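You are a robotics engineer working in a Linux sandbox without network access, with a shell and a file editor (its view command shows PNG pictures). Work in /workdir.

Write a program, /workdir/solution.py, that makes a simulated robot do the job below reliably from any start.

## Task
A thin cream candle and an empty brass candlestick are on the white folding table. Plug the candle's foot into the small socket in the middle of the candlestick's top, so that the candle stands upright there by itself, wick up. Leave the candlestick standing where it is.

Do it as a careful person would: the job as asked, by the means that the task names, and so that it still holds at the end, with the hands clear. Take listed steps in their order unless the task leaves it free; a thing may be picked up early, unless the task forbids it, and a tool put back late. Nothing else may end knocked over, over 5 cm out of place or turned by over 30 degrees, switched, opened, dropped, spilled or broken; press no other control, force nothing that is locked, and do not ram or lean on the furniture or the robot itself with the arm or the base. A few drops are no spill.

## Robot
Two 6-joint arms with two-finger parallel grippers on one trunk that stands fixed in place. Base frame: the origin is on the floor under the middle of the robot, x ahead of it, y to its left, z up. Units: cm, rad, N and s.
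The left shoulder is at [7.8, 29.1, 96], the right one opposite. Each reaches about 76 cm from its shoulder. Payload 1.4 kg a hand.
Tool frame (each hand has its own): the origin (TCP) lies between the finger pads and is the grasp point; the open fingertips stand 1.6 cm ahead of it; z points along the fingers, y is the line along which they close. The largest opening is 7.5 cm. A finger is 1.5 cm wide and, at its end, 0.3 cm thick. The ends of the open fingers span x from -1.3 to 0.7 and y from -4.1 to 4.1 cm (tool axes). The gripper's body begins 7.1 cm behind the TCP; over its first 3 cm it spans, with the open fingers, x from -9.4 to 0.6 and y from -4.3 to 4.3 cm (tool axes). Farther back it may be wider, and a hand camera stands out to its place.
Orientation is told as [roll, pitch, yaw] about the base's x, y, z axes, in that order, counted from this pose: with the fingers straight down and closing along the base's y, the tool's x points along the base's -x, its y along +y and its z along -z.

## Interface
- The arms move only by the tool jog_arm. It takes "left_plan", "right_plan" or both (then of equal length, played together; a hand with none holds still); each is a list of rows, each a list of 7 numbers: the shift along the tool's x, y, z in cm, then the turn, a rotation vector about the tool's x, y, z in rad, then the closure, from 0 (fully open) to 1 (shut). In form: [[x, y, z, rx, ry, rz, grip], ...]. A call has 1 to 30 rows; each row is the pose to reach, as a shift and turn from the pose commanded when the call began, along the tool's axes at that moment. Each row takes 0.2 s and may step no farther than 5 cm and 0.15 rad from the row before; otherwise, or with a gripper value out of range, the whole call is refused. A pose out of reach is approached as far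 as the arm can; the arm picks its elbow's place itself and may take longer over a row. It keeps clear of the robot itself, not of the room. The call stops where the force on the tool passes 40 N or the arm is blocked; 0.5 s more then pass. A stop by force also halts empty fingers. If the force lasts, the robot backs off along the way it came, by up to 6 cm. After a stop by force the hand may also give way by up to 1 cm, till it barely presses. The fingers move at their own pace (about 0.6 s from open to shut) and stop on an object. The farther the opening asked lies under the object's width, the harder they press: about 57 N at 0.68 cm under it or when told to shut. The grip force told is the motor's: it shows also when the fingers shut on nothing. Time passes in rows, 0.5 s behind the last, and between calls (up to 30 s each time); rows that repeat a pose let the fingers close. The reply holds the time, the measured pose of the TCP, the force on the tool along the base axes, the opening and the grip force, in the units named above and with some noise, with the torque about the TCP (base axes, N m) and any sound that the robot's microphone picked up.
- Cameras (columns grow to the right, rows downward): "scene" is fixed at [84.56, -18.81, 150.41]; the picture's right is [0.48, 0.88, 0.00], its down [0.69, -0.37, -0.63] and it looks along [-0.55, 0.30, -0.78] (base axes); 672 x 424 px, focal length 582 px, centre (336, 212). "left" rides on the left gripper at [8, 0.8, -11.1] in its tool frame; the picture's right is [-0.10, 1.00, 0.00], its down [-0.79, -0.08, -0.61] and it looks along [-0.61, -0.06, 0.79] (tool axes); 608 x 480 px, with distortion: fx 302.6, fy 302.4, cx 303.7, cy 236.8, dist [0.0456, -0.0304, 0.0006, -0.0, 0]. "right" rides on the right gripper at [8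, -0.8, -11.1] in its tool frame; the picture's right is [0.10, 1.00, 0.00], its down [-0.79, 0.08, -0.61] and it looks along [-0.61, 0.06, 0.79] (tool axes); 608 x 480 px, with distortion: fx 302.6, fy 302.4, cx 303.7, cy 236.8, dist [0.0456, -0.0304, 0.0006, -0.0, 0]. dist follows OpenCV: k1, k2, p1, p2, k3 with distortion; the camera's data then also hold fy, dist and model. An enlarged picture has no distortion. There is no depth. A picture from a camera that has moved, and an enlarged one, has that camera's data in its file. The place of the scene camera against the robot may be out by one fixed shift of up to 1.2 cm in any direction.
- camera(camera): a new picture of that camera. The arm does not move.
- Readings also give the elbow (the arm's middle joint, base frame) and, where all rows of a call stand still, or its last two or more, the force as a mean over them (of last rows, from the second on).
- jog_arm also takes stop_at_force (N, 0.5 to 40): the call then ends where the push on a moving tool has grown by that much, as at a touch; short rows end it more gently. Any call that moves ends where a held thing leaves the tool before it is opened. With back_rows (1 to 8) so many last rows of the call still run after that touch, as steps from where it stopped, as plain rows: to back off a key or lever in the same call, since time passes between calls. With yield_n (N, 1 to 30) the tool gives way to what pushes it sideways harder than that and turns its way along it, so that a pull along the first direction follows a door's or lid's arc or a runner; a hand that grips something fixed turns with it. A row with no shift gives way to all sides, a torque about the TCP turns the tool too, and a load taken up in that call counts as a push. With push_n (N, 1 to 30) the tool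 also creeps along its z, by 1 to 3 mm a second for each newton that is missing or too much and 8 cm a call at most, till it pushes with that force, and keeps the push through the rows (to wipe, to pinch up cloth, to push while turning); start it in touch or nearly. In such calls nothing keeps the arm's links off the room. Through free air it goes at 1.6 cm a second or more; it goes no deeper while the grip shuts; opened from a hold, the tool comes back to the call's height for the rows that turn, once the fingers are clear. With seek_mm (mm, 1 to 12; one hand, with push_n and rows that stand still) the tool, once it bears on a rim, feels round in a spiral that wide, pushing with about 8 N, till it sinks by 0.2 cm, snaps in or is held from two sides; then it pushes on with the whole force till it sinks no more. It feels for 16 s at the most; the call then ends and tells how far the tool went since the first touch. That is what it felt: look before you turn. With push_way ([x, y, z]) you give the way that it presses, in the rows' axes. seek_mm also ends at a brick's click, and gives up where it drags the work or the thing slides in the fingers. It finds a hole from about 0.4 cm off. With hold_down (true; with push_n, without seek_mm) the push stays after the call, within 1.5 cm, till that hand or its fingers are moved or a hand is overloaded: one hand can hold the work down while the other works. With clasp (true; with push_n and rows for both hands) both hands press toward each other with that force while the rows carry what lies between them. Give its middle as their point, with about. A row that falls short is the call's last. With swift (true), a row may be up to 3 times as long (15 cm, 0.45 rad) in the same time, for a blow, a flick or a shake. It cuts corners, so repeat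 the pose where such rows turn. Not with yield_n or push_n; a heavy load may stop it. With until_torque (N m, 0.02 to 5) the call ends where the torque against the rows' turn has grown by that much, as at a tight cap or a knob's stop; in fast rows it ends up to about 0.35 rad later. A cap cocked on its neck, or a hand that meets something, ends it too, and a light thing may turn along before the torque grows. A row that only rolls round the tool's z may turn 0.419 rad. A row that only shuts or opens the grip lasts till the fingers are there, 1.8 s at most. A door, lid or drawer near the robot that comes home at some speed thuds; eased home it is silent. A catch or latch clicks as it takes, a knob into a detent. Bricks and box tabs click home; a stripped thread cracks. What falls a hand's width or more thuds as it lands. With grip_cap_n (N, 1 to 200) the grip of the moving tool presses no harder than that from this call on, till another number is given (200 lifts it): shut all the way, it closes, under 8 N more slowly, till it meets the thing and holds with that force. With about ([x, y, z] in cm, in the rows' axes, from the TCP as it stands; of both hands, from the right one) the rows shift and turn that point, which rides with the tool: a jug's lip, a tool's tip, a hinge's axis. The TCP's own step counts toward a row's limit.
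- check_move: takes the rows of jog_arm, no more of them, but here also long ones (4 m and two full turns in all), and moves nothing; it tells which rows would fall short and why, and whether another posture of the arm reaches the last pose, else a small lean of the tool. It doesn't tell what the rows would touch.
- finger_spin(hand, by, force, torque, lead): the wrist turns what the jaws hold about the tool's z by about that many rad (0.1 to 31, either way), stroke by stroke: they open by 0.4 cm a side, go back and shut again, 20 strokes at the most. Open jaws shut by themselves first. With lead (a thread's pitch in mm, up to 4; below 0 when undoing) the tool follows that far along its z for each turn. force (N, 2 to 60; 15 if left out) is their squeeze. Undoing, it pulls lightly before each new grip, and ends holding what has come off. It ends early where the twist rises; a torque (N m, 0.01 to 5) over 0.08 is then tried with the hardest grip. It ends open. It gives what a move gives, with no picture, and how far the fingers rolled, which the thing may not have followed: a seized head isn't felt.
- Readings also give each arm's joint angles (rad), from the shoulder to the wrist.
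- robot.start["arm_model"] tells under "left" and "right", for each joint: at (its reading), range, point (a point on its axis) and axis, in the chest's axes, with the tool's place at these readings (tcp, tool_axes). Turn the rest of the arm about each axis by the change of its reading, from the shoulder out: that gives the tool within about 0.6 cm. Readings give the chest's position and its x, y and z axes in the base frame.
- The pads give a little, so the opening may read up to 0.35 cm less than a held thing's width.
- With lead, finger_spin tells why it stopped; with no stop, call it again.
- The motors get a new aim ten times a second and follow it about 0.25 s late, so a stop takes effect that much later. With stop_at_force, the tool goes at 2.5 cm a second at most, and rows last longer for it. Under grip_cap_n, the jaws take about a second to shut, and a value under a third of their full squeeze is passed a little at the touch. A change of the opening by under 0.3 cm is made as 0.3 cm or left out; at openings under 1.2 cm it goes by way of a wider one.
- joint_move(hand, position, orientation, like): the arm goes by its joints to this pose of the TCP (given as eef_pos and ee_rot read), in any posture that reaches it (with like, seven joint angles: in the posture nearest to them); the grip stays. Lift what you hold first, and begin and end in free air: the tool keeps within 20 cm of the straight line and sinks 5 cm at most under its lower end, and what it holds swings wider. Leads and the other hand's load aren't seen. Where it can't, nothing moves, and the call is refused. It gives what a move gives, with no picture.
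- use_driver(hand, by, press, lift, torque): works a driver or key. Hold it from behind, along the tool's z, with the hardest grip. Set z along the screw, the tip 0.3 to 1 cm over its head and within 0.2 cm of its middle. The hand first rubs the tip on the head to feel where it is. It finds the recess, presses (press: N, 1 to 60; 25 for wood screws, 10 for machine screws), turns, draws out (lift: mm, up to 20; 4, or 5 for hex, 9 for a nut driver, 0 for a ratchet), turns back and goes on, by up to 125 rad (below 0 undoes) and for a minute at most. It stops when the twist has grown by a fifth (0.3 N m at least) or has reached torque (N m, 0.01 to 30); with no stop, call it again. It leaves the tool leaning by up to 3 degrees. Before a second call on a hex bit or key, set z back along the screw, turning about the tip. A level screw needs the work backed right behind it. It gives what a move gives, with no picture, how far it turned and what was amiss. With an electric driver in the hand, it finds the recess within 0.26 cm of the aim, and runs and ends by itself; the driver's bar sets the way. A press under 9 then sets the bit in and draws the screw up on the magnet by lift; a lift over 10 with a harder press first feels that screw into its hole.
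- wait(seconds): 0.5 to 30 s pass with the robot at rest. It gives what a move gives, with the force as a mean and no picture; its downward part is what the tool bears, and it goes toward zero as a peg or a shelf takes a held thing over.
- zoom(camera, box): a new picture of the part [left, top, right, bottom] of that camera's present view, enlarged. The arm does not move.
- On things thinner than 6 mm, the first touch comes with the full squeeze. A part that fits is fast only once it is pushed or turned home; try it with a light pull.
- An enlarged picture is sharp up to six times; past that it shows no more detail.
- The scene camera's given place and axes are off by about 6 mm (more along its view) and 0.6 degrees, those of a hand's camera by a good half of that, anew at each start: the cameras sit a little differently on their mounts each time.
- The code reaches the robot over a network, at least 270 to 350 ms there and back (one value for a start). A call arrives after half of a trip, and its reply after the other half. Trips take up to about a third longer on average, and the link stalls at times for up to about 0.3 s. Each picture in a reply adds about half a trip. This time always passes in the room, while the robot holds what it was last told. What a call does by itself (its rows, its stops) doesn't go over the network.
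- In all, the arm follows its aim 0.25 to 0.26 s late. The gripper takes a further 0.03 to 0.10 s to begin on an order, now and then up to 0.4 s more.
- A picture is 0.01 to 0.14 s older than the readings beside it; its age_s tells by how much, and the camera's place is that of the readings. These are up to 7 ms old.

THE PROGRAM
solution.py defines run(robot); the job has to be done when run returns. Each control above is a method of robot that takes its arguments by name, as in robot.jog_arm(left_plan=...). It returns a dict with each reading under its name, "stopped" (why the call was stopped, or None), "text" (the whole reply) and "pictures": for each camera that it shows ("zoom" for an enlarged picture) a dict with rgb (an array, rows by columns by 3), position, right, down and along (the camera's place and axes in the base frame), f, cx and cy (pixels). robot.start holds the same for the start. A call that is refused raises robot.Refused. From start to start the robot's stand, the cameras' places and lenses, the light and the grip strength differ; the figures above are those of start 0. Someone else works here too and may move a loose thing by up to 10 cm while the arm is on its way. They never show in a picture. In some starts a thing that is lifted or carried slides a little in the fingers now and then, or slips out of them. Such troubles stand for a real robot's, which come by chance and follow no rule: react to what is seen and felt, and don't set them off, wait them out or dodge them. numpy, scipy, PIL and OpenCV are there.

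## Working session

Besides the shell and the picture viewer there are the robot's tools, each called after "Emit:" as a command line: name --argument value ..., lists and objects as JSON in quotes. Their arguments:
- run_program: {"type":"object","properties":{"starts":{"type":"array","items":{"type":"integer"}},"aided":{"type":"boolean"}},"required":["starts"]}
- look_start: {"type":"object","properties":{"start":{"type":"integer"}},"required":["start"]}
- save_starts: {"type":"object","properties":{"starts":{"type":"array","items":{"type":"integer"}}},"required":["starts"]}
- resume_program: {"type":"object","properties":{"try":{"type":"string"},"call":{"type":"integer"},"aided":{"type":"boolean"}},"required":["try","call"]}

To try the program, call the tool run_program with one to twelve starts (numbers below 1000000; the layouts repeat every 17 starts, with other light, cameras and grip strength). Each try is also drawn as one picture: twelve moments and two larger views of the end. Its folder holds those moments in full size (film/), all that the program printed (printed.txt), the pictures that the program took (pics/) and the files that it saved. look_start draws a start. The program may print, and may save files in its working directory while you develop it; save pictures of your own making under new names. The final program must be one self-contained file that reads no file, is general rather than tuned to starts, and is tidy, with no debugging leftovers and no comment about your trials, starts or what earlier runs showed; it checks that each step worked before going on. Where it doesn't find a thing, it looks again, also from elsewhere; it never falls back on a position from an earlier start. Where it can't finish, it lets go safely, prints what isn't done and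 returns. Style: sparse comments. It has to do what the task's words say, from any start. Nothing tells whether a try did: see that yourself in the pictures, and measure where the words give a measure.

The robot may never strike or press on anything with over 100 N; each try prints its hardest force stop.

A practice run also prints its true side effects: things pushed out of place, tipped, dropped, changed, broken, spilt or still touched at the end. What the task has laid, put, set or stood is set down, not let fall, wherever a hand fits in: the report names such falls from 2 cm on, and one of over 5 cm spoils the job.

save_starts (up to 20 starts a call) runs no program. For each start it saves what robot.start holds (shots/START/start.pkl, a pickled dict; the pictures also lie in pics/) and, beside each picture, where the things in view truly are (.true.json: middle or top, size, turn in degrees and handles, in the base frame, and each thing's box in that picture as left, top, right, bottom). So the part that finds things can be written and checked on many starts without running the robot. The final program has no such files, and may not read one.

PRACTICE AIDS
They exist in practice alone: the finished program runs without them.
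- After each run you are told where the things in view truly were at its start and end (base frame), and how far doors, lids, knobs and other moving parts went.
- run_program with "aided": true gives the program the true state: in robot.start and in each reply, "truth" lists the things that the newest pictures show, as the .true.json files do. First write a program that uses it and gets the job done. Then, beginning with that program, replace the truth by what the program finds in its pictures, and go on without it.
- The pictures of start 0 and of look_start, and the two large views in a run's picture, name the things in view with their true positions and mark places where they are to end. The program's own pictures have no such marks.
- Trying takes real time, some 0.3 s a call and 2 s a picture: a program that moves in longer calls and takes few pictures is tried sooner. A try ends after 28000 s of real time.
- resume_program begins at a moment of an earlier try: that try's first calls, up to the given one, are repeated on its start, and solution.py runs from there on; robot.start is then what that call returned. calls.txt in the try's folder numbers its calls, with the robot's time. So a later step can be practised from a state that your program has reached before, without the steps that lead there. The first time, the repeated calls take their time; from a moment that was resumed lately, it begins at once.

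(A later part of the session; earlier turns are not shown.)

```bash
cd /workdir/dev; ls; cat build.sh; wc -l *.py; cat kin.py
```

```text
act.py
act_v1.py
body.py
build.sh
cal1.pkl
cal1.py
cal2.py
dbg.py
dbg0.py
e1.py
e2.py
e3.py
ecommon.py
fits.py
kin.py
lag.py
lag2.py
logw.py
see.py
see_v1.py
sol.py
stair.sh
t_kin.py
t_reach.py
t_see.py
t_see2.py
tau.py
util.py
vis0.py
x1.py
x2.py
x3.py
x4.py
x5.py
x6.py
#!/bin/bash
# build.sh [extra.py] -> debug build ; build.sh final -> clean build
cd /workdir/dev
( echo "import itertools"; echo; echo "import cv2"; cat kin.py; echo; echo; grep -v '^import cv2\|^from kin\|^from dbg0' see.py | sed '1{/^$/d}'; echo; echo; grep -v '^import itertools\|^from see' act.py | sed '1{/^$/d}' ) > body.py
if [ "$1" = final ]; then python3 strip.py body.py > ../solution.py
else ( cat body.py; echo; echo; cat dbg.py; [ -n "$1" ] && cat $1 ) > ../solution.py; fi
cp ../solution.py sol.py; python3 -c "import sol"
   835 act.py
   716 act_v1.py
  1303 body.py
    70 cal1.py
    59 cal2.py
    58 dbg.py
     3 dbg0.py
    52 e1.py
    16 e2.py
    76 e3.py
    45 ecommon.py
    17 fits.py
    91 kin.py
    16 lag.py
    28 lag2.py
    19 logw.py
   377 see.py
   314 see_v1.py
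  1378 sol.py
    16 t_kin.py
    32 t_reach.py
    17 t_see.py
    27 t_see2.py
    25 tau.py
    21 util.py
    65 vis0.py
    13 x1.py
    54 x2.py
    42 x3.py
    43 x4.py
    69 x5.py
    15 x6.py
  5912 total
import numpy as np
from scipy.spatial.transform import Rotation

DEG = np.pi / 180
UP = np.array([0.0, 0.0, 1.0])
TOOL_DOWN = np.diag([-1.0, 1.0, -1.0])


def unit(v):
    v = np.asarray(v, float)
    return v / max(np.linalg.norm(v), 1e-12)


def rot(vec):
    return Rotation.from_rotvec(np.asarray(vec, float)).as_matrix()


def rotvec(matrix):
    return Rotation.from_matrix(matrix).as_rotvec()


def wrap(angle):
    return (angle + np.pi) % (2 * np.pi) - np.pi


class Kinematics:
    """Closed-form model of one arm: base yaw, three pitch joints, wrist yaw and roll."""

    def __init__(self, model, chest):
        keep = [0, 1, 3, 4, 5, 6]
        self.at = np.array(model["at"])[keep]
        self.range = np.array(model["range"])[keep]
        self.points = np.array(model["point"])[keep] + chest
        self.axes = np.array([unit(a) for a in np.array(model["axis"])[keep]])
        self.tcp = np.array(model["tcp"]) + chest
        self.tool = Rotation.from_matrix(np.array(model["tool_axes"]).T).as_matrix()
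        p, a = self.points, self.axes
        self.base = p[0].copy()
        wrist = p[4] + a[4] * ((p[5] - p[4]) @ a[4])
        self.wrist_in_tool = self.tool.T @ (wrist - self.tcp)
        out = np.cross(a[1], UP)
        self.shoulder = np.array([(p[1] - p[0]) @ out, p[1][2]])
        self.links = [np.linalg.norm(v) for v in (p[2] - p[1], p[3] - p[2], wrist - p[3])]
        self.signs = np.array([np.sign(a[0][2]), 1, 1, 1, 1, 1.0])
        self.zero = np.zeros(6)
        raw = self.angles(self.tcp, self.tool)[0]
        for joint in (4, 5):
            q = self.at.copy()
            q[joint] += 0.05
            self.signs[joint] = np.sign(wrap(self.angles(*self.forward(q))[0] - raw)[joint])
        self.zero = self.at - self.signs * raw

    def forward(self, q):
        turn, shift = np.eye(3), np.zeros(3)
        for point, axis, change in zip(self.points, self.axes, np.asarray(q) - self.at):
            step = rot(axis * change)
            shift = shift + turn @ (point - step @ point)
            turn = turn @ step
        return turn @ self.tcp + shift, turn @ self.tool

    def link_ends(self, q):
        yaw, lift, bend = ((q - self.zero) * self.signs)[:3]
        out = np.array([np.cos(yaw), np.sin(yaw), 0.0])
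        shoulder = self.base * (1, 1, 0) + out * self.shoulder[0] + UP * self.shoulder[1]
        elbow = shoulder + self.links[0] * (out * np.cos(lift) - UP * np.sin(lift))
        return elbow, elbow + self.links[1] * (out * np.cos(lift + bend) - UP * np.sin(lift + bend))

    def angles(self, pos, axes):
        wrist = pos + axes @ self.wrist_in_tool
        yaw = np.arctan2(wrist[1] - self.base[1], wrist[0] - self.base[0])
        out = np.array([np.cos(yaw), np.sin(yaw), 0.0])
        side = np.array([-out[1], out[0], 0.0])
        z = axes[:, 2]
        swing = np.arcsin(np.clip(z @ side, -1, 1))
        pitch = np.arctan2(-z[2], z @ out)
        under = -np.sin(pitch) * out - np.cos(pitch) * UP
        roll = np.arctan2(axes[:, 1] @ under, axes[:, 0] @ under)
        upper, fore, hand = self.links
        reach = (wrist - self.base) @ out - hand * np.cos(pitch) - self.shoulder[0]
        rise = wrist[2] + hand * np.sin(pitch) - self.shoulder[1]
        span = np.hypot(reach, rise)
        bend = np.arccos(np.clip((span ** 2 - upper ** 2 - fore ** 2) / (2 * upper * fore), -1, 1))
        lift = -np.arctan2(rise, reach) - np.arctan2(fore * np.sin(bend), upper + fore * np.cos(bend))
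        return np.array([yaw, lift, bend, pitch - lift - bend, swing, roll]), upper + fore - span

    def inverse(self, pos, axes):
        """Joint angles, spare reach (cm) and the least room to a joint limit (rad)."""
        raw, spare = self.angles(pos, axes)
        middle = self.range.mean(1)
        q = middle + wrap(self.zero + self.signs * raw - middle)
        return q, spare, np.minimum(q - self.range[:, 0], self.range[:, 1] - q).min()
```

```bash
cd /workdir/dev; sed -n 1,420p act.py
```

```text
import itertools
from see import *

OPEN_WIDTH = 7.5
HOLD_HEIGHT = 4.3
# Friction lets a joint rest this far (rad) behind its command, at the least.
JOINT_LAG = np.array([3, 11, 7, 7, 6, 5]) * 1e-3
# The hand's outline as spheres (x, y, z, radius) in its tool frame.
HAND_SPHERES = np.array(
    [(8, 0, -11.1, 2.6), (3.5, 0, -12.5, 1.5), (-4.4, 0, -13, 3.6), (-4.4, 0, -18.5, 4.0)]
    + [(x, y, -8.6, 2.0) for x in (-7.6, -4.4, -1.2) for y in (-3.6, 0, 3.6)]
    + [(x, y, z, 1.4) for x, z in ((-0.7, -4.8), (-4.2, -4.8), (-1.2, -2.2)) for y in (-2.6, 2.6)])
TIP_SPHERES = np.array([(-0.3, y, 0.6, 1.0) for y in (-2.2, 2.2)])


class Setback(Exception):
    """A step didn't work out; the job is taken up again from what is seen then."""


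class BadHold(Setback):
    """The candle has to be laid down and taken anew."""


class DeadEnd(Exception):
    """The job can't be finished."""


class Arm:
    def __init__(self, robot, name):
        self.robot, self.name = robot, name
        start = robot.start
        self.kin = Kinematics(start["arm_model"][name], np.array(start["chest position"]))
        self.read(start)
        self.lens = Lens(start["pictures"][name])
        self.mount = self.axes.T @ (self.lens.pos - self.pos), self.axes.T @ self.lens.axes
        self.aim, self.lead = self.q.copy(), np.zeros(6)
        self.width = self.opening
        self.held = None

    def read(self, reply):
        self.pos = np.array(reply[self.name + "_eef_pos"], float)
        self.axes = Rotation.from_euler("xyz", reply[self.name + "_ee_rot"]).as_matrix() @ TOOL_DOWN
        self.q = self.kin.inverse(self.pos, self.axes)[0]
        self.opening = reply[self.name + "_opening"]

    def read_camera(self, lens):
        self.axes = lens.axes @ self.mount[1].T
        self.pos = lens.pos - self.axes @ self.mount[0]
        self.q = self.kin.inverse(self.pos, self.axes)[0]

    def camera_lens(self):
        self.lens.pos, self.lens.axes = self.pos + self.axes @ self.mount[0], self.axes @ self.mount[1]
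        return self.lens

    def to_tool(self, foot, axis):
        return self.axes.T @ (foot - self.pos), self.axes.T @ axis

    def candle(self):
        return self.pos + self.axes @ self.held[0], self.axes @ self.held[1]

    def joints(self, pos, axes):
        q, spare, room = self.kin.inverse(pos, axes)
        if spare < 0.25 or room < -0.12:
            raise Setback(f"the {self.name} arm doesn't reach")
        return np.clip(q, self.kin.range[:, 0] + 0.02, self.kin.range[:, 1] - 0.02)

    def spheres(self, q):
        """Rough body of the arm: hand first, then fingertips and load, then the links."""
        pos, axes = self.kin.forward(q)
        local = [HAND_SPHERES, TIP_SPHERES]
        if self.held is not None:
            local.append([(*(self.held[0] + self.held[1] * h), RADIUS) for h in np.linspace(1, LENGTH - 1, 4)])
        local = np.vstack(local)
        elbow, wrist = self.kin.link_ends(q)
        links = [(*(elbow + (wrist - elbow) * t), 4.5) for t in (0, 0.33, 0.67, 1)]
        return np.vstack([np.column_stack([pos + local[:, :3] @ axes.T, local[:, 3]]), links])

    def play(self, path, widths=None):
        """One row for each posture, each joint commanded ahead by the lag of its friction; false if cut short."""
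        widths = np.broadcast_to(self.width if widths is None else widths, len(path))
        sag = self.aim - self.q - self.lead
        if np.abs(path[-1] - self.q).max() > 0.3:
            sag = np.clip(sag, -0.004, 0.004)
        aims, last, lead = [], self.q.copy(), self.lead
        for q in path:
            moves = np.abs(q - last) > 1e-3
            lead = np.where(moves, np.sign(q - last) * JOINT_LAG, lead)
            last = np.where(moves, q, last)
            aims.append(np.clip(q + sag + lead, self.kin.range[:, 0] + 0.005, self.kin.range[:, 1] - 0.005))
            aims[-1][2] = max(aims[-1][2], self.kin.zero[2] + 0.12)
        arrived = self.send(aims, widths)
        self.lead = np.clip(self.aim - self.q - sag, -JOINT_LAG, JOINT_LAG) * arrived
        return arrived

    def send(self, aims, widths):
        extra = int(np.abs(aims[0] - self.aim).sum() / 0.2) + int(np.abs(aims[0] - self.aim)[:2].max() / 0.04)
        aims = [*np.linspace(self.aim, aims[0], extra + 2)[1:-1], *aims]
        widths = [self.width] * extra + list(widths)
        for first in range(0, len(aims), 24):
            pos, axes = self.kin.forward(self.aim)
            rows = []
            for aim, width in zip(aims[first:first + 24], widths[first:]):
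                p, r = self.kin.forward(aim)
                closure = np.clip(1 - width / OPEN_WIDTH, 0, 1)
                rows.append([float(v) for v in (*(axes.T @ (p - pos)), *rotvec(axes.T @ r), closure)])
            reply = self.robot.jog_arm(**{self.name + "_plan": rows})
            self.read(reply)
            cut_short = reply["stopped"] or any("out of reach" in key for key in reply)
            self.aim, self.width = self.q.copy() if cut_short else aim, width
            trace(self.name, "cut short", reply["stopped"], [v for k, v in reply.items() if "out of reach" in k]) if cut_short else 0
            if self.held is not None and width == 0 and self.opening < 1.5:
                self.held = None
                raise Setback("the candle slipped out of the fingers")
            if cut_short:
                return False
        return True

    def nudge(self, shifts, turn=np.zeros(3)):
        """Plain small changes of the command, a row for each shift; the turn about the candle's foot is spread over them."""
        pos, axes = self.kin.forward(self.aim)
        aims = []
        for count, shift in enumerate(shifts, 1):
            turned = rot(turn * count / len(shifts)) @ axes
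            aims.append(self.joints(pos + shift + (axes - turned) @ self.held[0], turned))
        arrived = self.send(aims, [0] * len(aims))
        self.lead = np.clip(self.aim - self.q, -JOINT_LAG, JOINT_LAG)
        return arrived

    def relax(self):
        """Takes back what the command lies beyond a thing that the tool presses on."""
        self.lead = np.clip(self.aim - self.q, -JOINT_LAG, JOINT_LAG)
        self.send([self.q + self.lead], [self.width])

    def steps(self, corners, stride):
        """Postures along a joint path, at most `stride` cm apart and eased at both ends."""
        fine = np.vstack([np.linspace(a, b, 12, endpoint=False) for a, b in zip(corners, corners[1:])] + [corners[-1]])
        poses = [self.kin.forward(q) for q in fine]
        rows = [max(np.linalg.norm(b[0] - a[0]) / stride, np.linalg.norm(rotvec(a[1].T @ b[1])) / 0.085) + 1e-9
                for a, b in zip(poses, poses[1:])]
        along = np.concatenate([[0], np.cumsum(rows)])
        number = np.arange(1, int(np.ceil(along[-1])) + 3)
        pace = np.minimum(1, 0.4 * np.minimum(number, number[::-1]))
        marks = np.cumsum(pace) / pace.sum() * along[-1]
        return np.column_stack([np.interp(marks, along, column) for column in fine.T])

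    def glide(self, pos, axes=None, width=None, stride=1.5):
        """Straight move of the tool."""
        turn = np.zeros(3) if axes is None else rotvec(axes @ self.axes.T)
        shares = np.linspace(0, 1, int(np.linalg.norm(pos - self.pos) / 2) + 2)[1:]
        corners = [self.joints(self.pos + (pos - self.pos) * t, rot(turn * t) @ self.axes) for t in shares]
        return self.play(self.steps([self.q] + corners, stride), width)

    def settle(self, pos, axes, within, width=None, stride=1.5):
        for _ in range(3):
            arrived = self.glide(pos, axes, width, stride)
            if not arrived or np.linalg.norm(self.pos - pos) < within:
                break
        return arrived

    def back_off(self, shift):
        """Moves by `shift`, and toward the shoulder as well where the arm is too short for that."""
        inward = unit((self.kin.base - self.pos) * (1, 1, 0))
        spare = self.kin.inverse(self.pos + shift, self.axes)[1]
        self.glide(self.pos + shift + inward * 1.3 * max(0, 0.6 - spare), stride=1.0)

    def lift_foot(self, height):
        """Lifts the held candle straight up until the readings show its foot at this height."""
        self.relax()
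        place, axes = self.pos[:2], self.axes
        for _ in range(6):
            missing = height - self.candle()[0][2]
            if missing < 0:
                return
            pos = np.array([*place, self.pos[2] + missing + 0.5])
            inward = unit((self.kin.base - pos) * (1, 1, 0))
            self.glide(pos + inward * max(0, 0.3 - self.kin.inverse(pos, axes)[1]), axes, stride=0.5)
            trace("lift", missing, self.pos - pos)
        raise Setback("the candle doesn't come up")

    def set_width(self, width):
        self.play([self.q] * 3, width)


def level_way(heading):
    return np.array([np.cos(heading), np.sin(heading), 0.0])


def heading_to(arm, point):
    return np.arctan2(point[1] - arm.kin.base[1], point[0] - arm.kin.base[0])


def pitched_axes(heading, pitch):
    out = level_way(heading)
    z, x = out * np.cos(pitch) - UP * np.sin(pitch), -UP * np.cos(pitch) - out * np.sin(pitch)
    return np.column_stack([x, np.cross(z, x), z])


def grasp_axes(axis, lean, roll, toward):
    """Tool axes for a lying candle: x toward its foot (or its wick), leaning along it and rolled about it."""
    ahead = -axis * toward
    side = unit(np.cross(ahead, UP))
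    down = np.cross(ahead, side) * np.cos(roll) + side * np.sin(roll)
    z = down * np.cos(lean) + ahead * np.sin(lean)
    x = ahead * np.cos(lean) - down * np.sin(lean)
    return np.column_stack([x, np.cross(z, x), z])


def grasp_point(centre, axes, width):
    """The TCP at which the lower fingertip meets the table, with the candle's axis between the fingers."""
    corners = np.array([(x, y * (width / 2 + 0.3), 1.6) for x in (-1.1, 0.5) for y in (-1, 1)]) @ axes.T
    return centre - axes[:, 2] * (RADIUS + corners[:, 2].min()) / axes[2, 2]


def planned_hold(height, lean=0.0):
    """Foot and axis of the candle in the tool frame after a grasp at this height above its foot."""
    turn = rot([0, -lean, 0])
    return turn @ (height, 0, 0.9), turn @ (-1, 0, 0)


def upright_pose(held, foot, heading):
    """Tool pose that stands the held candle upright with its foot at the given point."""
    level = pitched_axes(heading, 0.0)
    axes = turn_onto(level @ held[1], UP) @ level
    return foot - axes @ held[0], axes


class Job:
    def __init__(self, robot):
        self.robot = robot
        self.arms = {name: Arm(robot, name) for name in ("right", "left")}
        self.scene = Lens(robot.start["pictures"]["scene"])
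        self.ground = table_grid(1.0, TABLE_Z)
        self.table_votes = np.zeros(self.ground.shape[:2])
        self.rim = None
        self.seen_rim = {}
        self.wick_way = np.zeros(3)
        self.pick_pose = None
        self.plug_tries = 0
        self.plugged = False
        self.short_arms = set()

    def other(self, arm):
        return self.arms["left" if arm.name == "right" else "right"]

    def carrier(self):
        return next((arm for arm in self.arms.values() if arm.held is not None), None)

    # Looking

    def look(self, camera, centre=None, size=None):
        """A new picture, enlarged to about `size` cm round `centre` if these are given."""
        arm = self.arms.get(camera)
        lens = arm.camera_lens() if arm else self.scene
        zoom = 1 if centre is None else min(6, lens.size[1] / (size * lens.scale(centre)))
        if zoom < 1.15:
            picture = self.robot.camera(camera=camera)["pictures"][camera]
        else:
            half = lens.size / zoom / 2
            middle = np.clip(lens.project(centre), half, lens.size - half)
            box = [float(v) for v in (*np.maximum(middle - half, 0), *np.minimum(middle + half, lens.size))]
            picture = self.robot.zoom(camera=camera, box=box)["pictures"]["zoom"]
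        view = View(picture)
        view.camera = camera
        if arm:
            arm.read_camera(view)
        return view

    def note_table(self, view):
        uv = view.project(self.ground)
        near = np.linalg.norm(self.ground - view.pos, axis=2) < (200 if view.camera == "scene" else 32)
        self.table_votes += (sample(view.pale, uv) - 3 * sample(view.floor, uv)) * view.shows(uv) * near

    def stick_near(self, camera, top):
        fit = fit_stick(self.look(camera, top - UP * 5, 26), top, reach=4, sizes=(0.86, 0.93, 1.0, 1.07, 1.15))
        show(fit, STICK, "find")
        return fit if is_stick(fit) else None

    def stick_in(self, view):
        return next(filter(None, (self.stick_near(view.camera, top) for top in stick_candidates(view))), None)

    def note_stick(self, fit):
        """Takes the rim's place from a fit; the known height and the upright stand correct the camera's errors."""
        camera = fit.view.camera
        self.seen_rim[camera] = fit.origin, fit.axis
        height = TABLE_Z + STICK_HEIGHT
        if camera == "scene":
            ray = fit.origin - fit.view.pos
            rim = fit.origin + 0.5 * ray * (height - fit.origin[2]) / ray[2]
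        else:
            pivot = self.arms[camera].pos
            rim = pivot + turn_onto(fit.axis, UP) @ (fit.origin - pivot)
        self.rim = np.array([*rim[:2], height])

    def stick_moved(self, camera):
        """Looks whether the candlestick has left the place where this resting camera saw it, and notes the new one."""
        before = self.seen_rim[camera][0] if camera in self.seen_rim else self.rim
        fit = self.stick_near(camera, before) or self.stick_in(self.look(camera))
        if fit is None:
            return False
        sight = unit(before - fit.view.pos)
        shift = fit.origin - before
        moved = np.linalg.norm(shift - 0.7 * sight * (shift @ sight)) > (0.8 if camera in self.seen_rim else 3.0)
        if moved:
            trace("stick moved", camera, before, fit.origin)
            self.seen_rim.clear()
            self.note_stick(fit)
        self.seen_rim[camera] = fit.origin, fit.axis
        return moved

    def candle_in(self, view):
        """Foot and axis of the lying candle, and whether the picture tells its wick end; None if it isn't seen."""
        for foot, axis in candle_candidates(view):
            close = self.look(view.camera, foot + axis * LENGTH / 2, 15)
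            fit = fit_candle(close, [(foot, axis)], 2.0, 0.17, (0.85, 0.92, 1.0, 1.08, 1.17), 0.05)
            show(fit, CANDLE, "find")
            if is_candle(fit):
                ray = fit.origin + fit.axis * LENGTH / 2 - close.pos
                centre = close.pos + ray * (0.5 + 0.5 * (TABLE_Z + RADIUS - close.pos[2]) / ray[2])
                centre[2] = TABLE_Z + RADIUS
                sign = wick_sign(fit)
                axis = unit(fit.axis * (1, 1, 0)) * (sign or np.sign(fit.axis @ self.wick_way) or 1)
                return centre - axis * LENGTH / 2, axis, sign != 0
        return None

    def views(self):
        """Pictures of the table: from the scene camera, then from the free hands at one place after another."""
        for swing, out in ((0, 30), (-20, 34), (20, 34), (0, 42), (-40, 34), (40, 34)):
            view = self.look("scene")
            self.note_table(view)
            yield view
            for arm in self.arms.values():
                if arm.held is None:
                    heading = heading_to(arm, (60, 0)) + swing * DEG * np.sign(-arm.kin.base[1])
                    place = arm.kin.base + out * level_way(heading)
                    try:
                        self.park(self.other(arm))
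                        self.travel(arm, np.array([*place[:2], TABLE_Z + 29]), pitched_axes(heading, 57 * DEG), OPEN_WIDTH)
                    except Setback:
                        continue
                    yield self.look(arm.name)

    def survey(self):
        """Finds the candlestick and gives the lying candle's foot and axis, or None if it stands in the socket."""
        stick = candle = None
        for count, view in enumerate(self.views()):
            fit = self.stick_in(view) if stick is None or candle is None else None
            if fit:
                stick = fit
                self.note_stick(fit)
            if not (candle and candle[2]):
                candle = self.candle_in(view) or candle
            if stick and candle and (candle[2] or count >= 2):
                trace("survey", self.rim, candle)
                self.plugged = False
                return candle[:2]
            if fit and not candle and self.is_seated([view.camera]):
                self.plugged = True
                return None
        if stick and candle:
            return candle[:2]
        raise DeadEnd("can't find the " + ("candle on the table" if stick else "candlestick standing on the table"))

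    def find_stick(self):
        fit = next(filter(None, map(self.stick_in, self.views())), None)
        if fit is None:
            raise DeadEnd("can't find the candlestick standing on the table")
        self.note_stick(fit)

    # Moving

    def clearance(self, arm, q, others=None):
        """Least gap (cm) of the arm to the table, the candlestick and the other arm."""
        body = arm.spheres(q)
        hand = body[:len(HAND_SPHERES)]
        gaps = [(hand[:, 2] - hand[:, 3]).min() - TABLE_Z, (body[:, 2] - body[:, 3]).min() - TABLE_Z + 3]
        if self.rim is not None:
            aside = np.linalg.norm(body[:, :2] - self.rim[:2], axis=1)
            for radius, top in ((1.8, self.rim[2] + LENGTH * self.plugged), (3.6, TABLE_Z + 1.5)):
                gaps.append((np.hypot(np.maximum(aside - radius, 0), np.maximum(body[:, 2] - top, 0)) - body[:, 3]).min())
        if others is not None:
            apart = np.linalg.norm(body[:, None, :3] - others[:, :3], axis=2) - body[:, 3:] - others[:, 3]
            gaps.append(apart.min() - 2)
        return min(gaps)

    def travel(self, arm, pos, axes, width=None):
        """Long move by the joints, by way of a detour where the direct path isn't clear."""
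        goal = arm.joints(pos, axes)
        others = self.other(arm).spheres(self.other(arm).q)
        ends = [min(3.0, self.clearance(arm, q, others) - 0.3) for q in (arm.q, goal)]

        def margin(corners):
            fine = np.vstack([np.linspace(a, b, 10) for a, b in zip(corners, corners[1:])])
            wanted = np.interp(np.linspace(0, 1, len(fine)), (0, 0.3, 0.7, 1), (ends[0], 3, 3, ends[1]))
            return min(self.clearance(arm, q, others) - w for q, w in zip(fine, wanted))

        def aside(q, back, rise):
            p, r = arm.kin.forward(q)
            q, spare, room = arm.kin.inverse(p + UP * rise - back * unit((p - arm.kin.base) * (1, 1, 0)), r)
            return [q] if spare > 0.5 and room > 0.02 else []

        shifts = ((0, 5), (5, 5), (8, 0), (3, 10), (10, 10), (15, 5), (8, 18), (16, 18))
        routes = [[]] + [aside((arm.q + goal) / 2, *s) for s in shifts] + [aside(arm.q, *s) + aside(goal, *s) for s in shifts]
        best = None
        for route in routes:
            score = margin([arm.q, *route, goal])
            if best is None or score > best[0]:
                best = score, route
            if score >= 0:
                break
        trace("travel", arm.name, pos, best[0], len(best[1]), ends)
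        if best[0] < -2 or ends[1] < 0:
            raise Setback(f"no clear way for the {arm.name} arm")
        self.seen_rim.pop(arm.name, None)
        if not arm.play(arm.steps([arm.q, *best[1], goal], 2.5), width):
            raise Setback(f"the {arm.name} arm was stopped on its way")

    def park(self, arm):
        """Takes an empty hand off the table, unless it is well away already."""
        reach = (arm.pos - arm.kin.base)[:2]
        inward = reach[1] * np.sign(-arm.kin.base[1])
```

```bash
cd /workdir/dev; sed -n 420,835p act.py
```

```text
        inward = reach[1] * np.sign(-arm.kin.base[1])
        if arm.held is None and (np.linalg.norm(reach) > 37 or inward > 22):
            heading = 0.3 * heading_to(arm, (60, 0))
            place = arm.kin.base + 30 * level_way(heading)
            self.travel(arm, np.array([*place[:2], TABLE_Z + 27]), pitched_axes(heading, 60 * DEG))

    # Planning

    def strain(self, arm, pos, axes, spare_wanted):
        """How near the pose is to the arm's limits (infinite where it can't be taken), and its posture."""
        q, spare, room = arm.kin.inverse(pos, axes)
        if spare < spare_wanted or room < 0.0:
            return np.inf, q
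        return 3 * max(0, spare_wanted + 2 - spare) + 40 * max(0, 0.15 - room), q

    def socket_strain(self, arm, held, spare_wanted=1.5):
        if arm.name in self.short_arms:
            return np.inf
        heading = heading_to(arm, self.rim)
        return max(self.strain(arm, *upright_pose(held, self.rim + UP * h, heading), spare_wanted)[0] for h in (-2, 2))

    def best_grasp(self, arm, foot, axis, final, slack=0.0):
        """(cost, hold height, lean, roll, toward) of the best grasp; a final one also has to reach the socket."""
        options = []
        ways = [(HOLD_HEIGHT, 1)] if final else [(h, t) for h in (LENGTH / 2, 2.5, LENGTH - 2.5) for t in (1, -1)]
        for (height, toward), lean in itertools.product(ways, (-15, -7, 0, 7, 14) if final else (-35, -25, -12, 0, 12, 24)):
            base = 0.3 * abs(lean - 4)
            base += self.socket_strain(arm, planned_hold(height, lean * DEG), 1.5 - slack) if final else 3 * abs(height - LENGTH / 2)
            for roll in range(-36, 37, 4) if np.isfinite(base) else ():
                axes = grasp_axes(axis, lean * DEG, roll * DEG, toward)
                strain, q = self.strain(arm, grasp_point(foot + axis * height, axes, 2.0), axes, 1.5 - slack)
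                cost = base + strain + 0.3 * abs(roll) + 0.015 * roll ** 2 + 2 * max(0, abs(roll) - 28)
                if np.isfinite(cost):
                    options.append((cost, q, (height, lean * DEG, roll * DEG, toward)))
        best = (np.inf,)
        for cost, q, grasp in sorted(options, key=lambda o: o[0]):
            if cost >= best[0]:
                break
            gap = self.clearance(arm, q)
            if gap > 0.8 - slack:
                best = min(best, (cost + 5 * max(0, 2.8 - gap), *grasp))
        return best

    def choose_grasp(self, foot, axis):
        """The hand, and whether its grasp leads to the socket or only to a better place on the table."""
        for final, limit in ((True, 45), (False, np.inf)):
            cost, name = min((self.best_grasp(arm, foot, axis, final)[0], name) for name, arm in self.arms.items())
            trace("grasp", final, name, cost)
            if cost < limit:
                return self.arms[name], final
        raise DeadEnd("the candle lies where no hand can take it")

    # Picking up and laying down

    def sight_candle(self, arm, foot, axis):
        view = self.look(arm.name)
        self.note_table(view)
        fit = fit_candle(view, [(foot, axis)], 2.5, 0.14)
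        for foot, found in () if is_candle(fit) else candle_candidates(view)[:2]:
            if found @ axis < 0:
                foot, found = foot + found * LENGTH, -found
            fit = fit_candle(view, [(foot, found)], 2.0, 0.17, (0.85, 0.92, 1.0, 1.08, 1.17))
            if is_candle(fit):
                break
        show(fit, CANDLE, "sight")
        if not is_candle(fit) or abs(fit.axis[2]) > 0.35:
            raise Setback("the candle isn't where it was")
        return fit.origin, fit.axis

    def hover(self, arm, foot, axis, final):
        """Brings the hand over the candle, until candle, wick end and grasp are confirmed from there."""
        for _ in range(5):
            cost, *grasp = self.best_grasp(arm, foot, axis, final, 0.8)
            if not np.isfinite(cost):
                raise Setback("no grasp from here")
            axes = grasp_axes(axis, *grasp[1:])
            self.travel(arm, grasp_point(foot + axis * grasp[0], axes, 4.0) - axes[:, 2] * 8, axes, OPEN_WIDTH)
            moved = self.stick_moved("scene")
            foot, axis = self.sight_candle(arm, foot, axis)
            if wick_sign(Fit(self.look(arm.name, foot + axis * LENGTH / 2, 12.5), CANDLE, foot, axis)) < 0:
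                foot, axis = foot + axis * LENGTH, -axis
            self.wick_way = axis
            cost, *grasp = self.best_grasp(arm, foot, axis, final, 0.8)
            trace("hover", cost, grasp, foot, axis)
            if np.isfinite(cost) and not moved:
                axes = grasp_axes(axis, *grasp[1:])
                aside = arm.axes.T @ (foot + axis * grasp[0] - arm.pos)
                if np.linalg.norm(aside[:2]) < 3.5 and np.linalg.norm(rotvec(axes @ arm.axes.T)) < 0.35:
                    return foot, axis, grasp
        raise Setback("the hand doesn't come to rest over the candle")

    def pick(self, arm, foot, axis, final):
        self.park(self.other(arm))
        foot, axis, (height, *angles) = self.hover(arm, foot, axis, final)
        for back in (2.6, 0.7, 0.7, 0.7):
            axes = grasp_axes(axis, *angles)
            if not arm.settle(grasp_point(foot + axis * height, axes, 4.0) - axes[:, 2] * back, axes, 0.3, 4.0):
                raise Setback("the hand was stopped above the candle")
            before = foot, axis
            foot, axis = self.sight_candle(arm, foot, axis)
            trace("pick", back, foot, axis, arm.to_tool(foot + axis * height, axis)[0])
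            if np.linalg.norm(foot - before[0]) + 5 * np.linalg.norm(axis - before[1]) > 2:
                raise Setback("the candle has moved")
            if back < 1 and abs(arm.to_tool(foot + axis * height, axis)[0][1]) < 0.45:
                break
        else:
            raise Setback("the fingers don't come round the candle")
        # The fingers narrow as they sink, so that the lower tip stays on the table.
        axes = grasp_axes(axis, *angles)
        widths = np.array([4.0, 4.0, 3.4, 2.9, 2.5, 2.2, 2.0])
        points = [grasp_point(foot + axis * height, axes, w) - UP * 0.45 for w in widths]
        points[0] = (arm.pos + points[0]) / 2
        arm.play(np.repeat([arm.joints(p, axes) for p in points], 2, axis=0), np.repeat(widths, 2))
        arm.set_width(0)
        if not 1.5 < arm.opening < 2.4:
            raise Setback("the fingers missed the candle")
        foot, axis = arm.to_tool(foot, axis)
        arm.held = foot * (1, 0, 1), unit(axis * (1, 0, 1))
        self.pick_pose, self.plug_tries = (arm.pos, arm.axes), 0
        arm.back_off(UP * 3.5 - arm.axes[:, 2])
        fit = self.check_hold(arm)
        trace("marks", end_marks(fit))
        if final and end_marks(fit)[0][1] > WICK_MARK:
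            arm.held = arm.held[0] + arm.held[1] * LENGTH, -arm.held[1]
            raise BadHold("the candle is held wick down")

    def check_hold(self, arm, view=None):
        """Measures how the candle sits in the fingers."""
        view = view or self.look(arm.name)
        foot, axis = arm.candle()
        fit = fit_candle(view, [(foot, axis)], 0.8, 0.04, (0.97, 1.0, 1.03))
        if not (shows_foot(fit) or shows_top(fit)):
            pads = foot + axis * ((arm.pos - foot) @ axis)
            turns = [rot(arm.axes[:, 1] * a * DEG) for a in (0, -10, 10, -20, 20, -32, 32)]
            fit = fit_candle(view, [(pads + r @ (foot - pads), r @ axis) for r in turns], 3.0, 0.07, (0.9, 0.95, 1.0, 1.05))
        show(fit, CANDLE, "hold")
        if not (shows_foot(fit) or shows_top(fit)):
            arm.set_width(0)
            raise Setback("can't see the candle in the fingers")
        arm.held = arm.to_tool(fit.origin, fit.axis)
        trace("held", arm.held, "depth", arm.held[0][2] - arm.held[1][2] * arm.held[0][0] / arm.held[1][0], arm.opening)
        return fit

    def free_spots(self):
        """Places for the candle's middle off the candlestick, and how far each is inside the table's edges."""
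        inside = cv2.distanceTransform((blur(self.table_votes, 1) > -0.3).astype(np.uint8), cv2.DIST_L2, 3)
        known = blur(self.table_votes > 0.4, 2.5)
        away = np.linalg.norm(self.ground[..., :2] - self.rim[:2], axis=2)
        good = (inside > 5.5) & (known > 0.8) & (away > 9)
        good[1::2] = good[:, 1::2] = False
        return self.ground[good] + UP * RADIUS, inside[good]

    def regrasp_cost(self, centre, axis, socket_strains):
        """Rough cost of the final grasp for a candle lying there."""
        costs = [100.0]
        for arm, base in socket_strains:
            for roll in (0, -10, 10, -18, 18, -26, 26) if np.isfinite(base) else ():
                axes = grasp_axes(axis, 0, roll * DEG, 1)
                costs.append(base + self.strain(arm, centre - axes[:, 2], axes, 2.0)[0] + 0.3 * abs(roll) + 0.015 * roll ** 2)
        return min(costs)

    def laying_pose(self, arm):
        """A pose that lays the held candle where a hand can take it to the socket, or as near to that as this hand can."""
        middle = arm.held[0] + arm.held[1] * LENGTH / 2
        here = arm.pos + arm.axes @ middle
        toward = -np.sign(arm.held[1][0])
        level = turn_onto(arm.held[1], np.array([-toward, 0, 0]))
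        socket_strains = [(a, self.socket_strain(a, planned_hold(HOLD_HEIGHT))) for a in self.arms.values()]
        options = []
        for (centre, edge), angle in itertools.product(zip(*self.free_spots()), np.arange(0, 360, 20) * DEG):
            axis, way = level_way(angle), np.linalg.norm((centre - here)[:2])
            for roll in (0, -12, 12, -22, 22, -30, 30) if way < 24 and edge > 5.5 + 3 * abs(axis[0]) else ():
                axes = grasp_axes(axis, 0, roll * DEG, toward) @ level
                strain, q = self.strain(arm, centre - axes @ middle, axes, 1.5)
                if np.isfinite(strain):
                    cost = 0.5 * strain + 0.008 * roll ** 2 + 0.3 * way + 1.5 * max(0, 10 - edge)
                    options.append((cost + self.regrasp_cost(centre, axis, socket_strains), q))
                    break
        options.sort(key=lambda o: o[0])
        trace("lay", len(options), [o[0] for o in options[:3]])
        return next((arm.kin.forward(q) for _, q in options if self.clearance(arm, q) > 2.2), self.pick_pose)

    def lay_down(self, arm):
        pos, axes = self.laying_pose(arm)
        self.park(self.other(arm))
        self.travel(arm, pos + UP * 3.5 + unit((arm.kin.base - pos) * (1, 1, 0)), axes)
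        arm.glide(pos + UP * 1.0, axes)
        for _ in range(7):
            before = arm.pos[2]
            arm.glide(np.array([*pos[:2], before - 0.7]), axes, stride=0.4)
            trace("lower", before - arm.pos[2], arm.pos[2] - pos[2])
            if before - arm.pos[2] < 0.2:
                break
        else:
            raise Setback("the candle doesn't meet the table")
        self.wick_way, arm.held = arm.candle()[1], None
        widths = np.array([2.0, 2.3, 2.6, 2.9, 3.2, 3.2])
        arm.play([arm.joints(arm.pos + UP * abs(axes[2, 1]) * (w - 2) / 2, arm.axes) for w in widths], widths)
        peek(self)
        arm.back_off(-arm.axes[:, 2] * 8)
        self.park(arm)

    # Plugging in

    def watch_from_aside(self, arm):
        """Sets the free hand's camera on the candlestick, across the line of sight of the carrying hand."""
        eye = self.other(arm)
        heading = heading_to(arm, self.rim)
        at_socket = arm.kin.inverse(*upright_pose(arm.held, self.rim, heading))[0]
        others = np.vstack([arm.spheres(at_socket), arm.spheres(arm.q)])
        options = []
        for swing, distance in itertools.product((-24, -12, 0, 12, 24), (31, 35, 39, 44)):
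            angle = heading_to(eye, self.rim) + swing * DEG
            axes = pitched_axes(angle, 38 * DEG)
            pos = self.rim + UP * 6 - distance * level_way(angle) - axes @ eye.mount[0]
            strain, q = self.strain(eye, pos, axes, 1.0)
            if np.isfinite(strain) and self.clearance(eye, q, others) > 3:
                options.append((strain + 0.5 * distance + 0.1 * abs(swing) - 40 * abs(np.sin(angle - heading)), pos, axes))
        if not options:
            self.park(eye)
            return
        self.travel(eye, *min(options, key=lambda o: o[0])[1:], OPEN_WIDTH)
        fit = self.stick_near(eye.name, self.rim) or self.stick_in(self.look(eye.name))
        if fit is None:
            raise Setback("the candlestick isn't where it was")
        self.note_stick(fit)

    def sighting(self, camera, offset, axis, reach):
        """The candle against the candlestick in a resting camera, or None where it can't be told."""
        rim, up = self.seen_rim[camera]
        view = self.look(camera, rim + UP * 1.0, 13 if camera == "scene" else 19)
        stick = fit_stick(view, rim, up, 1.0, 0.035, (1.0,), 0.03)
        show(stick, STICK, "side")
        if stick.share() < 0.4 or stick.tint() < 0.5:
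            return None
        self.seen_rim[camera] = stick.origin, stick.axis
        askew = turn_onto(UP, stick.axis)
        candle = fit_candle(view, [(stick.origin + askew @ offset, askew @ axis)], reach, 0.12, (0.95, 1.0, 1.05))
        show(candle, CANDLE, "side")
        return relate(candle, stick) if shows_foot(candle) else None

    def measure(self, arm, offset, axis, reach):
        """The candle's foot against the middle of the rim and its axis, as all cameras that show it have them."""
        view = self.look(arm.name, arm.candle()[0] + UP * 1.5, 11)
        before = arm.candle()
        candle = self.check_hold(arm, view)
        offset, axis = offset + candle.origin - before[0], unit(axis + candle.axis - before[1])
        sightings = list(filter(None, (self.sighting(camera, offset, axis, reach) for camera in list(self.seen_rim))))
        if sightings:
            offset, axis = fuse(sightings)[:2]
        if offset[2] < 2.0 and shows_foot(candle):
            askew = turn_onto(axis, candle.axis)
            stick = fit_stick(view, candle.origin - askew @ offset, askew @ UP, reach, 0.05, (0.93, 1.0, 1.07), 0.04)
            show(stick, STICK, "own")
            if stick.share(low=-2.1) > 0.6 and stick.tint(low=-2.1) > 0.5:
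                sightings.append(relate(candle, stick))
        for s in sightings:
            trace("   sighting", s[0], np.degrees(s[1][:2]), s[2], s[3])
        if not sightings:
            raise Setback("can't see the candle over the socket")
        result = fuse(sightings)
        if result[2] > 3.5 and len(sightings) == 3:
            result = min((fuse(pair) for pair in itertools.combinations(sightings, 2)), key=lambda r: r[2])
        trace("measure", result[0], np.degrees(result[1][:2]), result[2:])
        return result

    def check_plug_hold(self, arm):
        foot, axis = arm.held
        if not (3.1 < -foot @ axis < 7.5 and axis[0] < -0.8 and np.isfinite(self.socket_strain(arm, arm.held, 0.5))):
            raise BadHold("this hold doesn't serve for the socket")

    def approach(self, arm):
        """Carries the candle, upright, to a little above the socket."""
        for _ in range(3):
            self.check_plug_hold(arm)
            self.watch_from_aside(arm)
            self.check_plug_hold(arm)
            heading = heading_to(arm, self.rim)
            self.travel(arm, *upright_pose(arm.held, self.rim + UP * 3.2 - 6 * level_way(heading), heading))
            self.check_hold(arm)
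            self.check_plug_hold(arm)
            if not any(self.stick_moved(camera) for camera in (self.other(arm).name, "scene")):
                arm.settle(*upright_pose(arm.held, self.rim + UP * 3.2, heading), 0.4)
                return
        raise Setback("the candlestick doesn't stay in its place")

    def plug_pose(self, arm, foot, up):
        axes = turn_onto(arm.axes @ arm.held[1], up) @ arm.axes
        pos = foot - axes @ arm.held[0]
        if arm.kin.inverse(pos, axes)[1] < 0.3:
            self.short_arms.add(arm.name)
            raise BadHold(f"the {arm.name} arm doesn't reach the socket")
        return pos, axes

    def plug(self, arm):
        self.plug_tries += 1
        self.approach(arm)
        # The rim and the vertical as they lie in the carrying arm's own readings.
        rim, up, reach = self.rim, UP, 3.0
        for _ in range(14):
            foot, read_axis = arm.candle()
            offset, axis, misfit, doubt = self.measure(arm, foot - rim, turn_onto(up, UP) @ read_axis, reach)
            self.check_plug_hold(arm)
            foot, read_axis = arm.candle()
            rim, up, reach = foot - offset, turn_onto(axis, UP) @ read_axis, 1.0
            aside, tilt = np.linalg.norm(offset[:2]), np.arccos(axis[2])
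            height = 1.3 if offset[2] > 2 or aside > 0.5 or tilt > 4 * DEG else 0.6
            if offset[2] < 1.0 and aside < 0.1 and tilt < 2 * DEG and misfit < 4 and doubt < 0.12:
                if self.push_home(arm, rim, up):
                    return
                height = 1.3
                arm.glide(*self.plug_pose(arm, rim + UP * height, up), stride=0.5)
            arm.settle(*self.plug_pose(arm, rim + UP * height, up), 0.08, stride=0.6)
        raise Setback("can't line the candle up with the socket")

    def push_home(self, arm, rim, up):
        """Lowers the candle until the socket's floor stops it; false where it stops short of that."""
        depth = rim[2] - arm.candle()[0][2]
        for goal in (0.6, 1.4, 2.1, 2.6, 3.0, 3.4):
            before = depth
            arm.glide(*self.plug_pose(arm, rim - UP * min(goal, depth + 1.5), up), stride=0.3)
            depth = rim[2] - arm.candle()[0][2]
            trace("push", goal, arm.candle()[0] - rim, arm.aim - arm.q)
            if goal - depth > 0.3 and depth - before < 0.25:
                break
        peek(self)
        seated = self.is_seated([arm.name, *self.seen_rim])
        return depth > SOCKET_DEPTH - 0.6 if seated is None else seated and depth > 1.0

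    def is_seated(self, cameras):
        """Whether the candle stands at the bottom of the socket; None if none of the cameras tells."""
        depths = []
        for camera in dict.fromkeys(cameras):
            rim, up = self.seen_rim.get(camera, (self.rim, UP))
            stick = fit_stick(self.look(camera, rim + UP * 1.0, 20), rim, up, 3.0, 0.1, (0.86, 0.93, 1.0, 1.07, 1.15))
            show(stick, STICK, "seat")
            if stick.share() > 0.4 and stick.tint() > 0.5:
                depths.append(depth_in_socket(stick))
        depths = [d for d in depths if d is not None]
        trace("seated", depths)
        return np.median(depths) > SOCKET_DEPTH - 0.6 if depths else None

    def let_go(self, arm):
        arm.held, self.plugged = None, True
        arm.set_width(4.5)
        arm.back_off(UP * 0.5 - unit(arm.axes[:, 2] * (1, 1, 0)) * 9)
        peek(self)

    # The whole job

    def attempt(self):
        """One round from whatever state things are in; true once the candle is seen standing in the socket."""
        arm = self.carrier()
        if arm:
            self.find_stick()
            self.check_hold(arm)
        else:
            candle = self.survey()
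            if candle is None:
                return True
            arm, final = self.choose_grasp(*candle)
            self.pick(arm, *candle, final)
            if not final:
                self.lay_down(arm)
                return False
        self.plug(arm)
        self.let_go(arm)
        return bool(self.is_seated([arm.name, *self.seen_rim]))

    def withdraw(self):
        """Takes the hands, and the candle if one holds it, straight out of where they work."""
        for arm in self.arms.values():
            near_socket = self.rim is not None and np.linalg.norm(arm.pos - self.rim - UP * 5) < 8
            if arm.held is not None:
                if near_socket:
                    arm.lift_foot(self.rim[2] + 2.5)
                    arm.back_off(unit((arm.kin.base - arm.pos) * (1, 1, 0)) * 7)
            else:
                if near_socket or arm.pos[2] < TABLE_Z + 6:
                    arm.set_width(4.0)
                    arm.back_off(-arm.axes[:, 2] * 8)
                self.park(arm)

    def recover(self, lay_down):
        for _ in range(3):
            try:
                self.withdraw()
                if lay_down and self.carrier():
                    self.lay_down(self.carrier())
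                return
            except (Setback, self.robot.Refused) as trouble:
                print("While clearing up:", trouble)


def run(robot):
    robot = Logged(robot)
    job = Job(robot)
    trouble = "the candle isn't seen standing in the socket"
    for _ in range(12):
        try:
            if job.attempt():
                job.recover(lay_down=False)
                print("Done: the candle stands in the candlestick.")
                peek(job)
                return
            job.recover(lay_down=False)
        except (Setback, robot.Refused) as setback:
            trouble = setback
            print("Trying again:", setback)
            trace("SETBACK", setback)
            job.recover(lay_down=isinstance(setback, BadHold) or job.plug_tries >= 3)
        except DeadEnd as dead_end:
            trouble = dead_end
            break
    job.recover(lay_down=True)
    print("Not done, the candle isn't plugged into the candlestick:", trouble)
```

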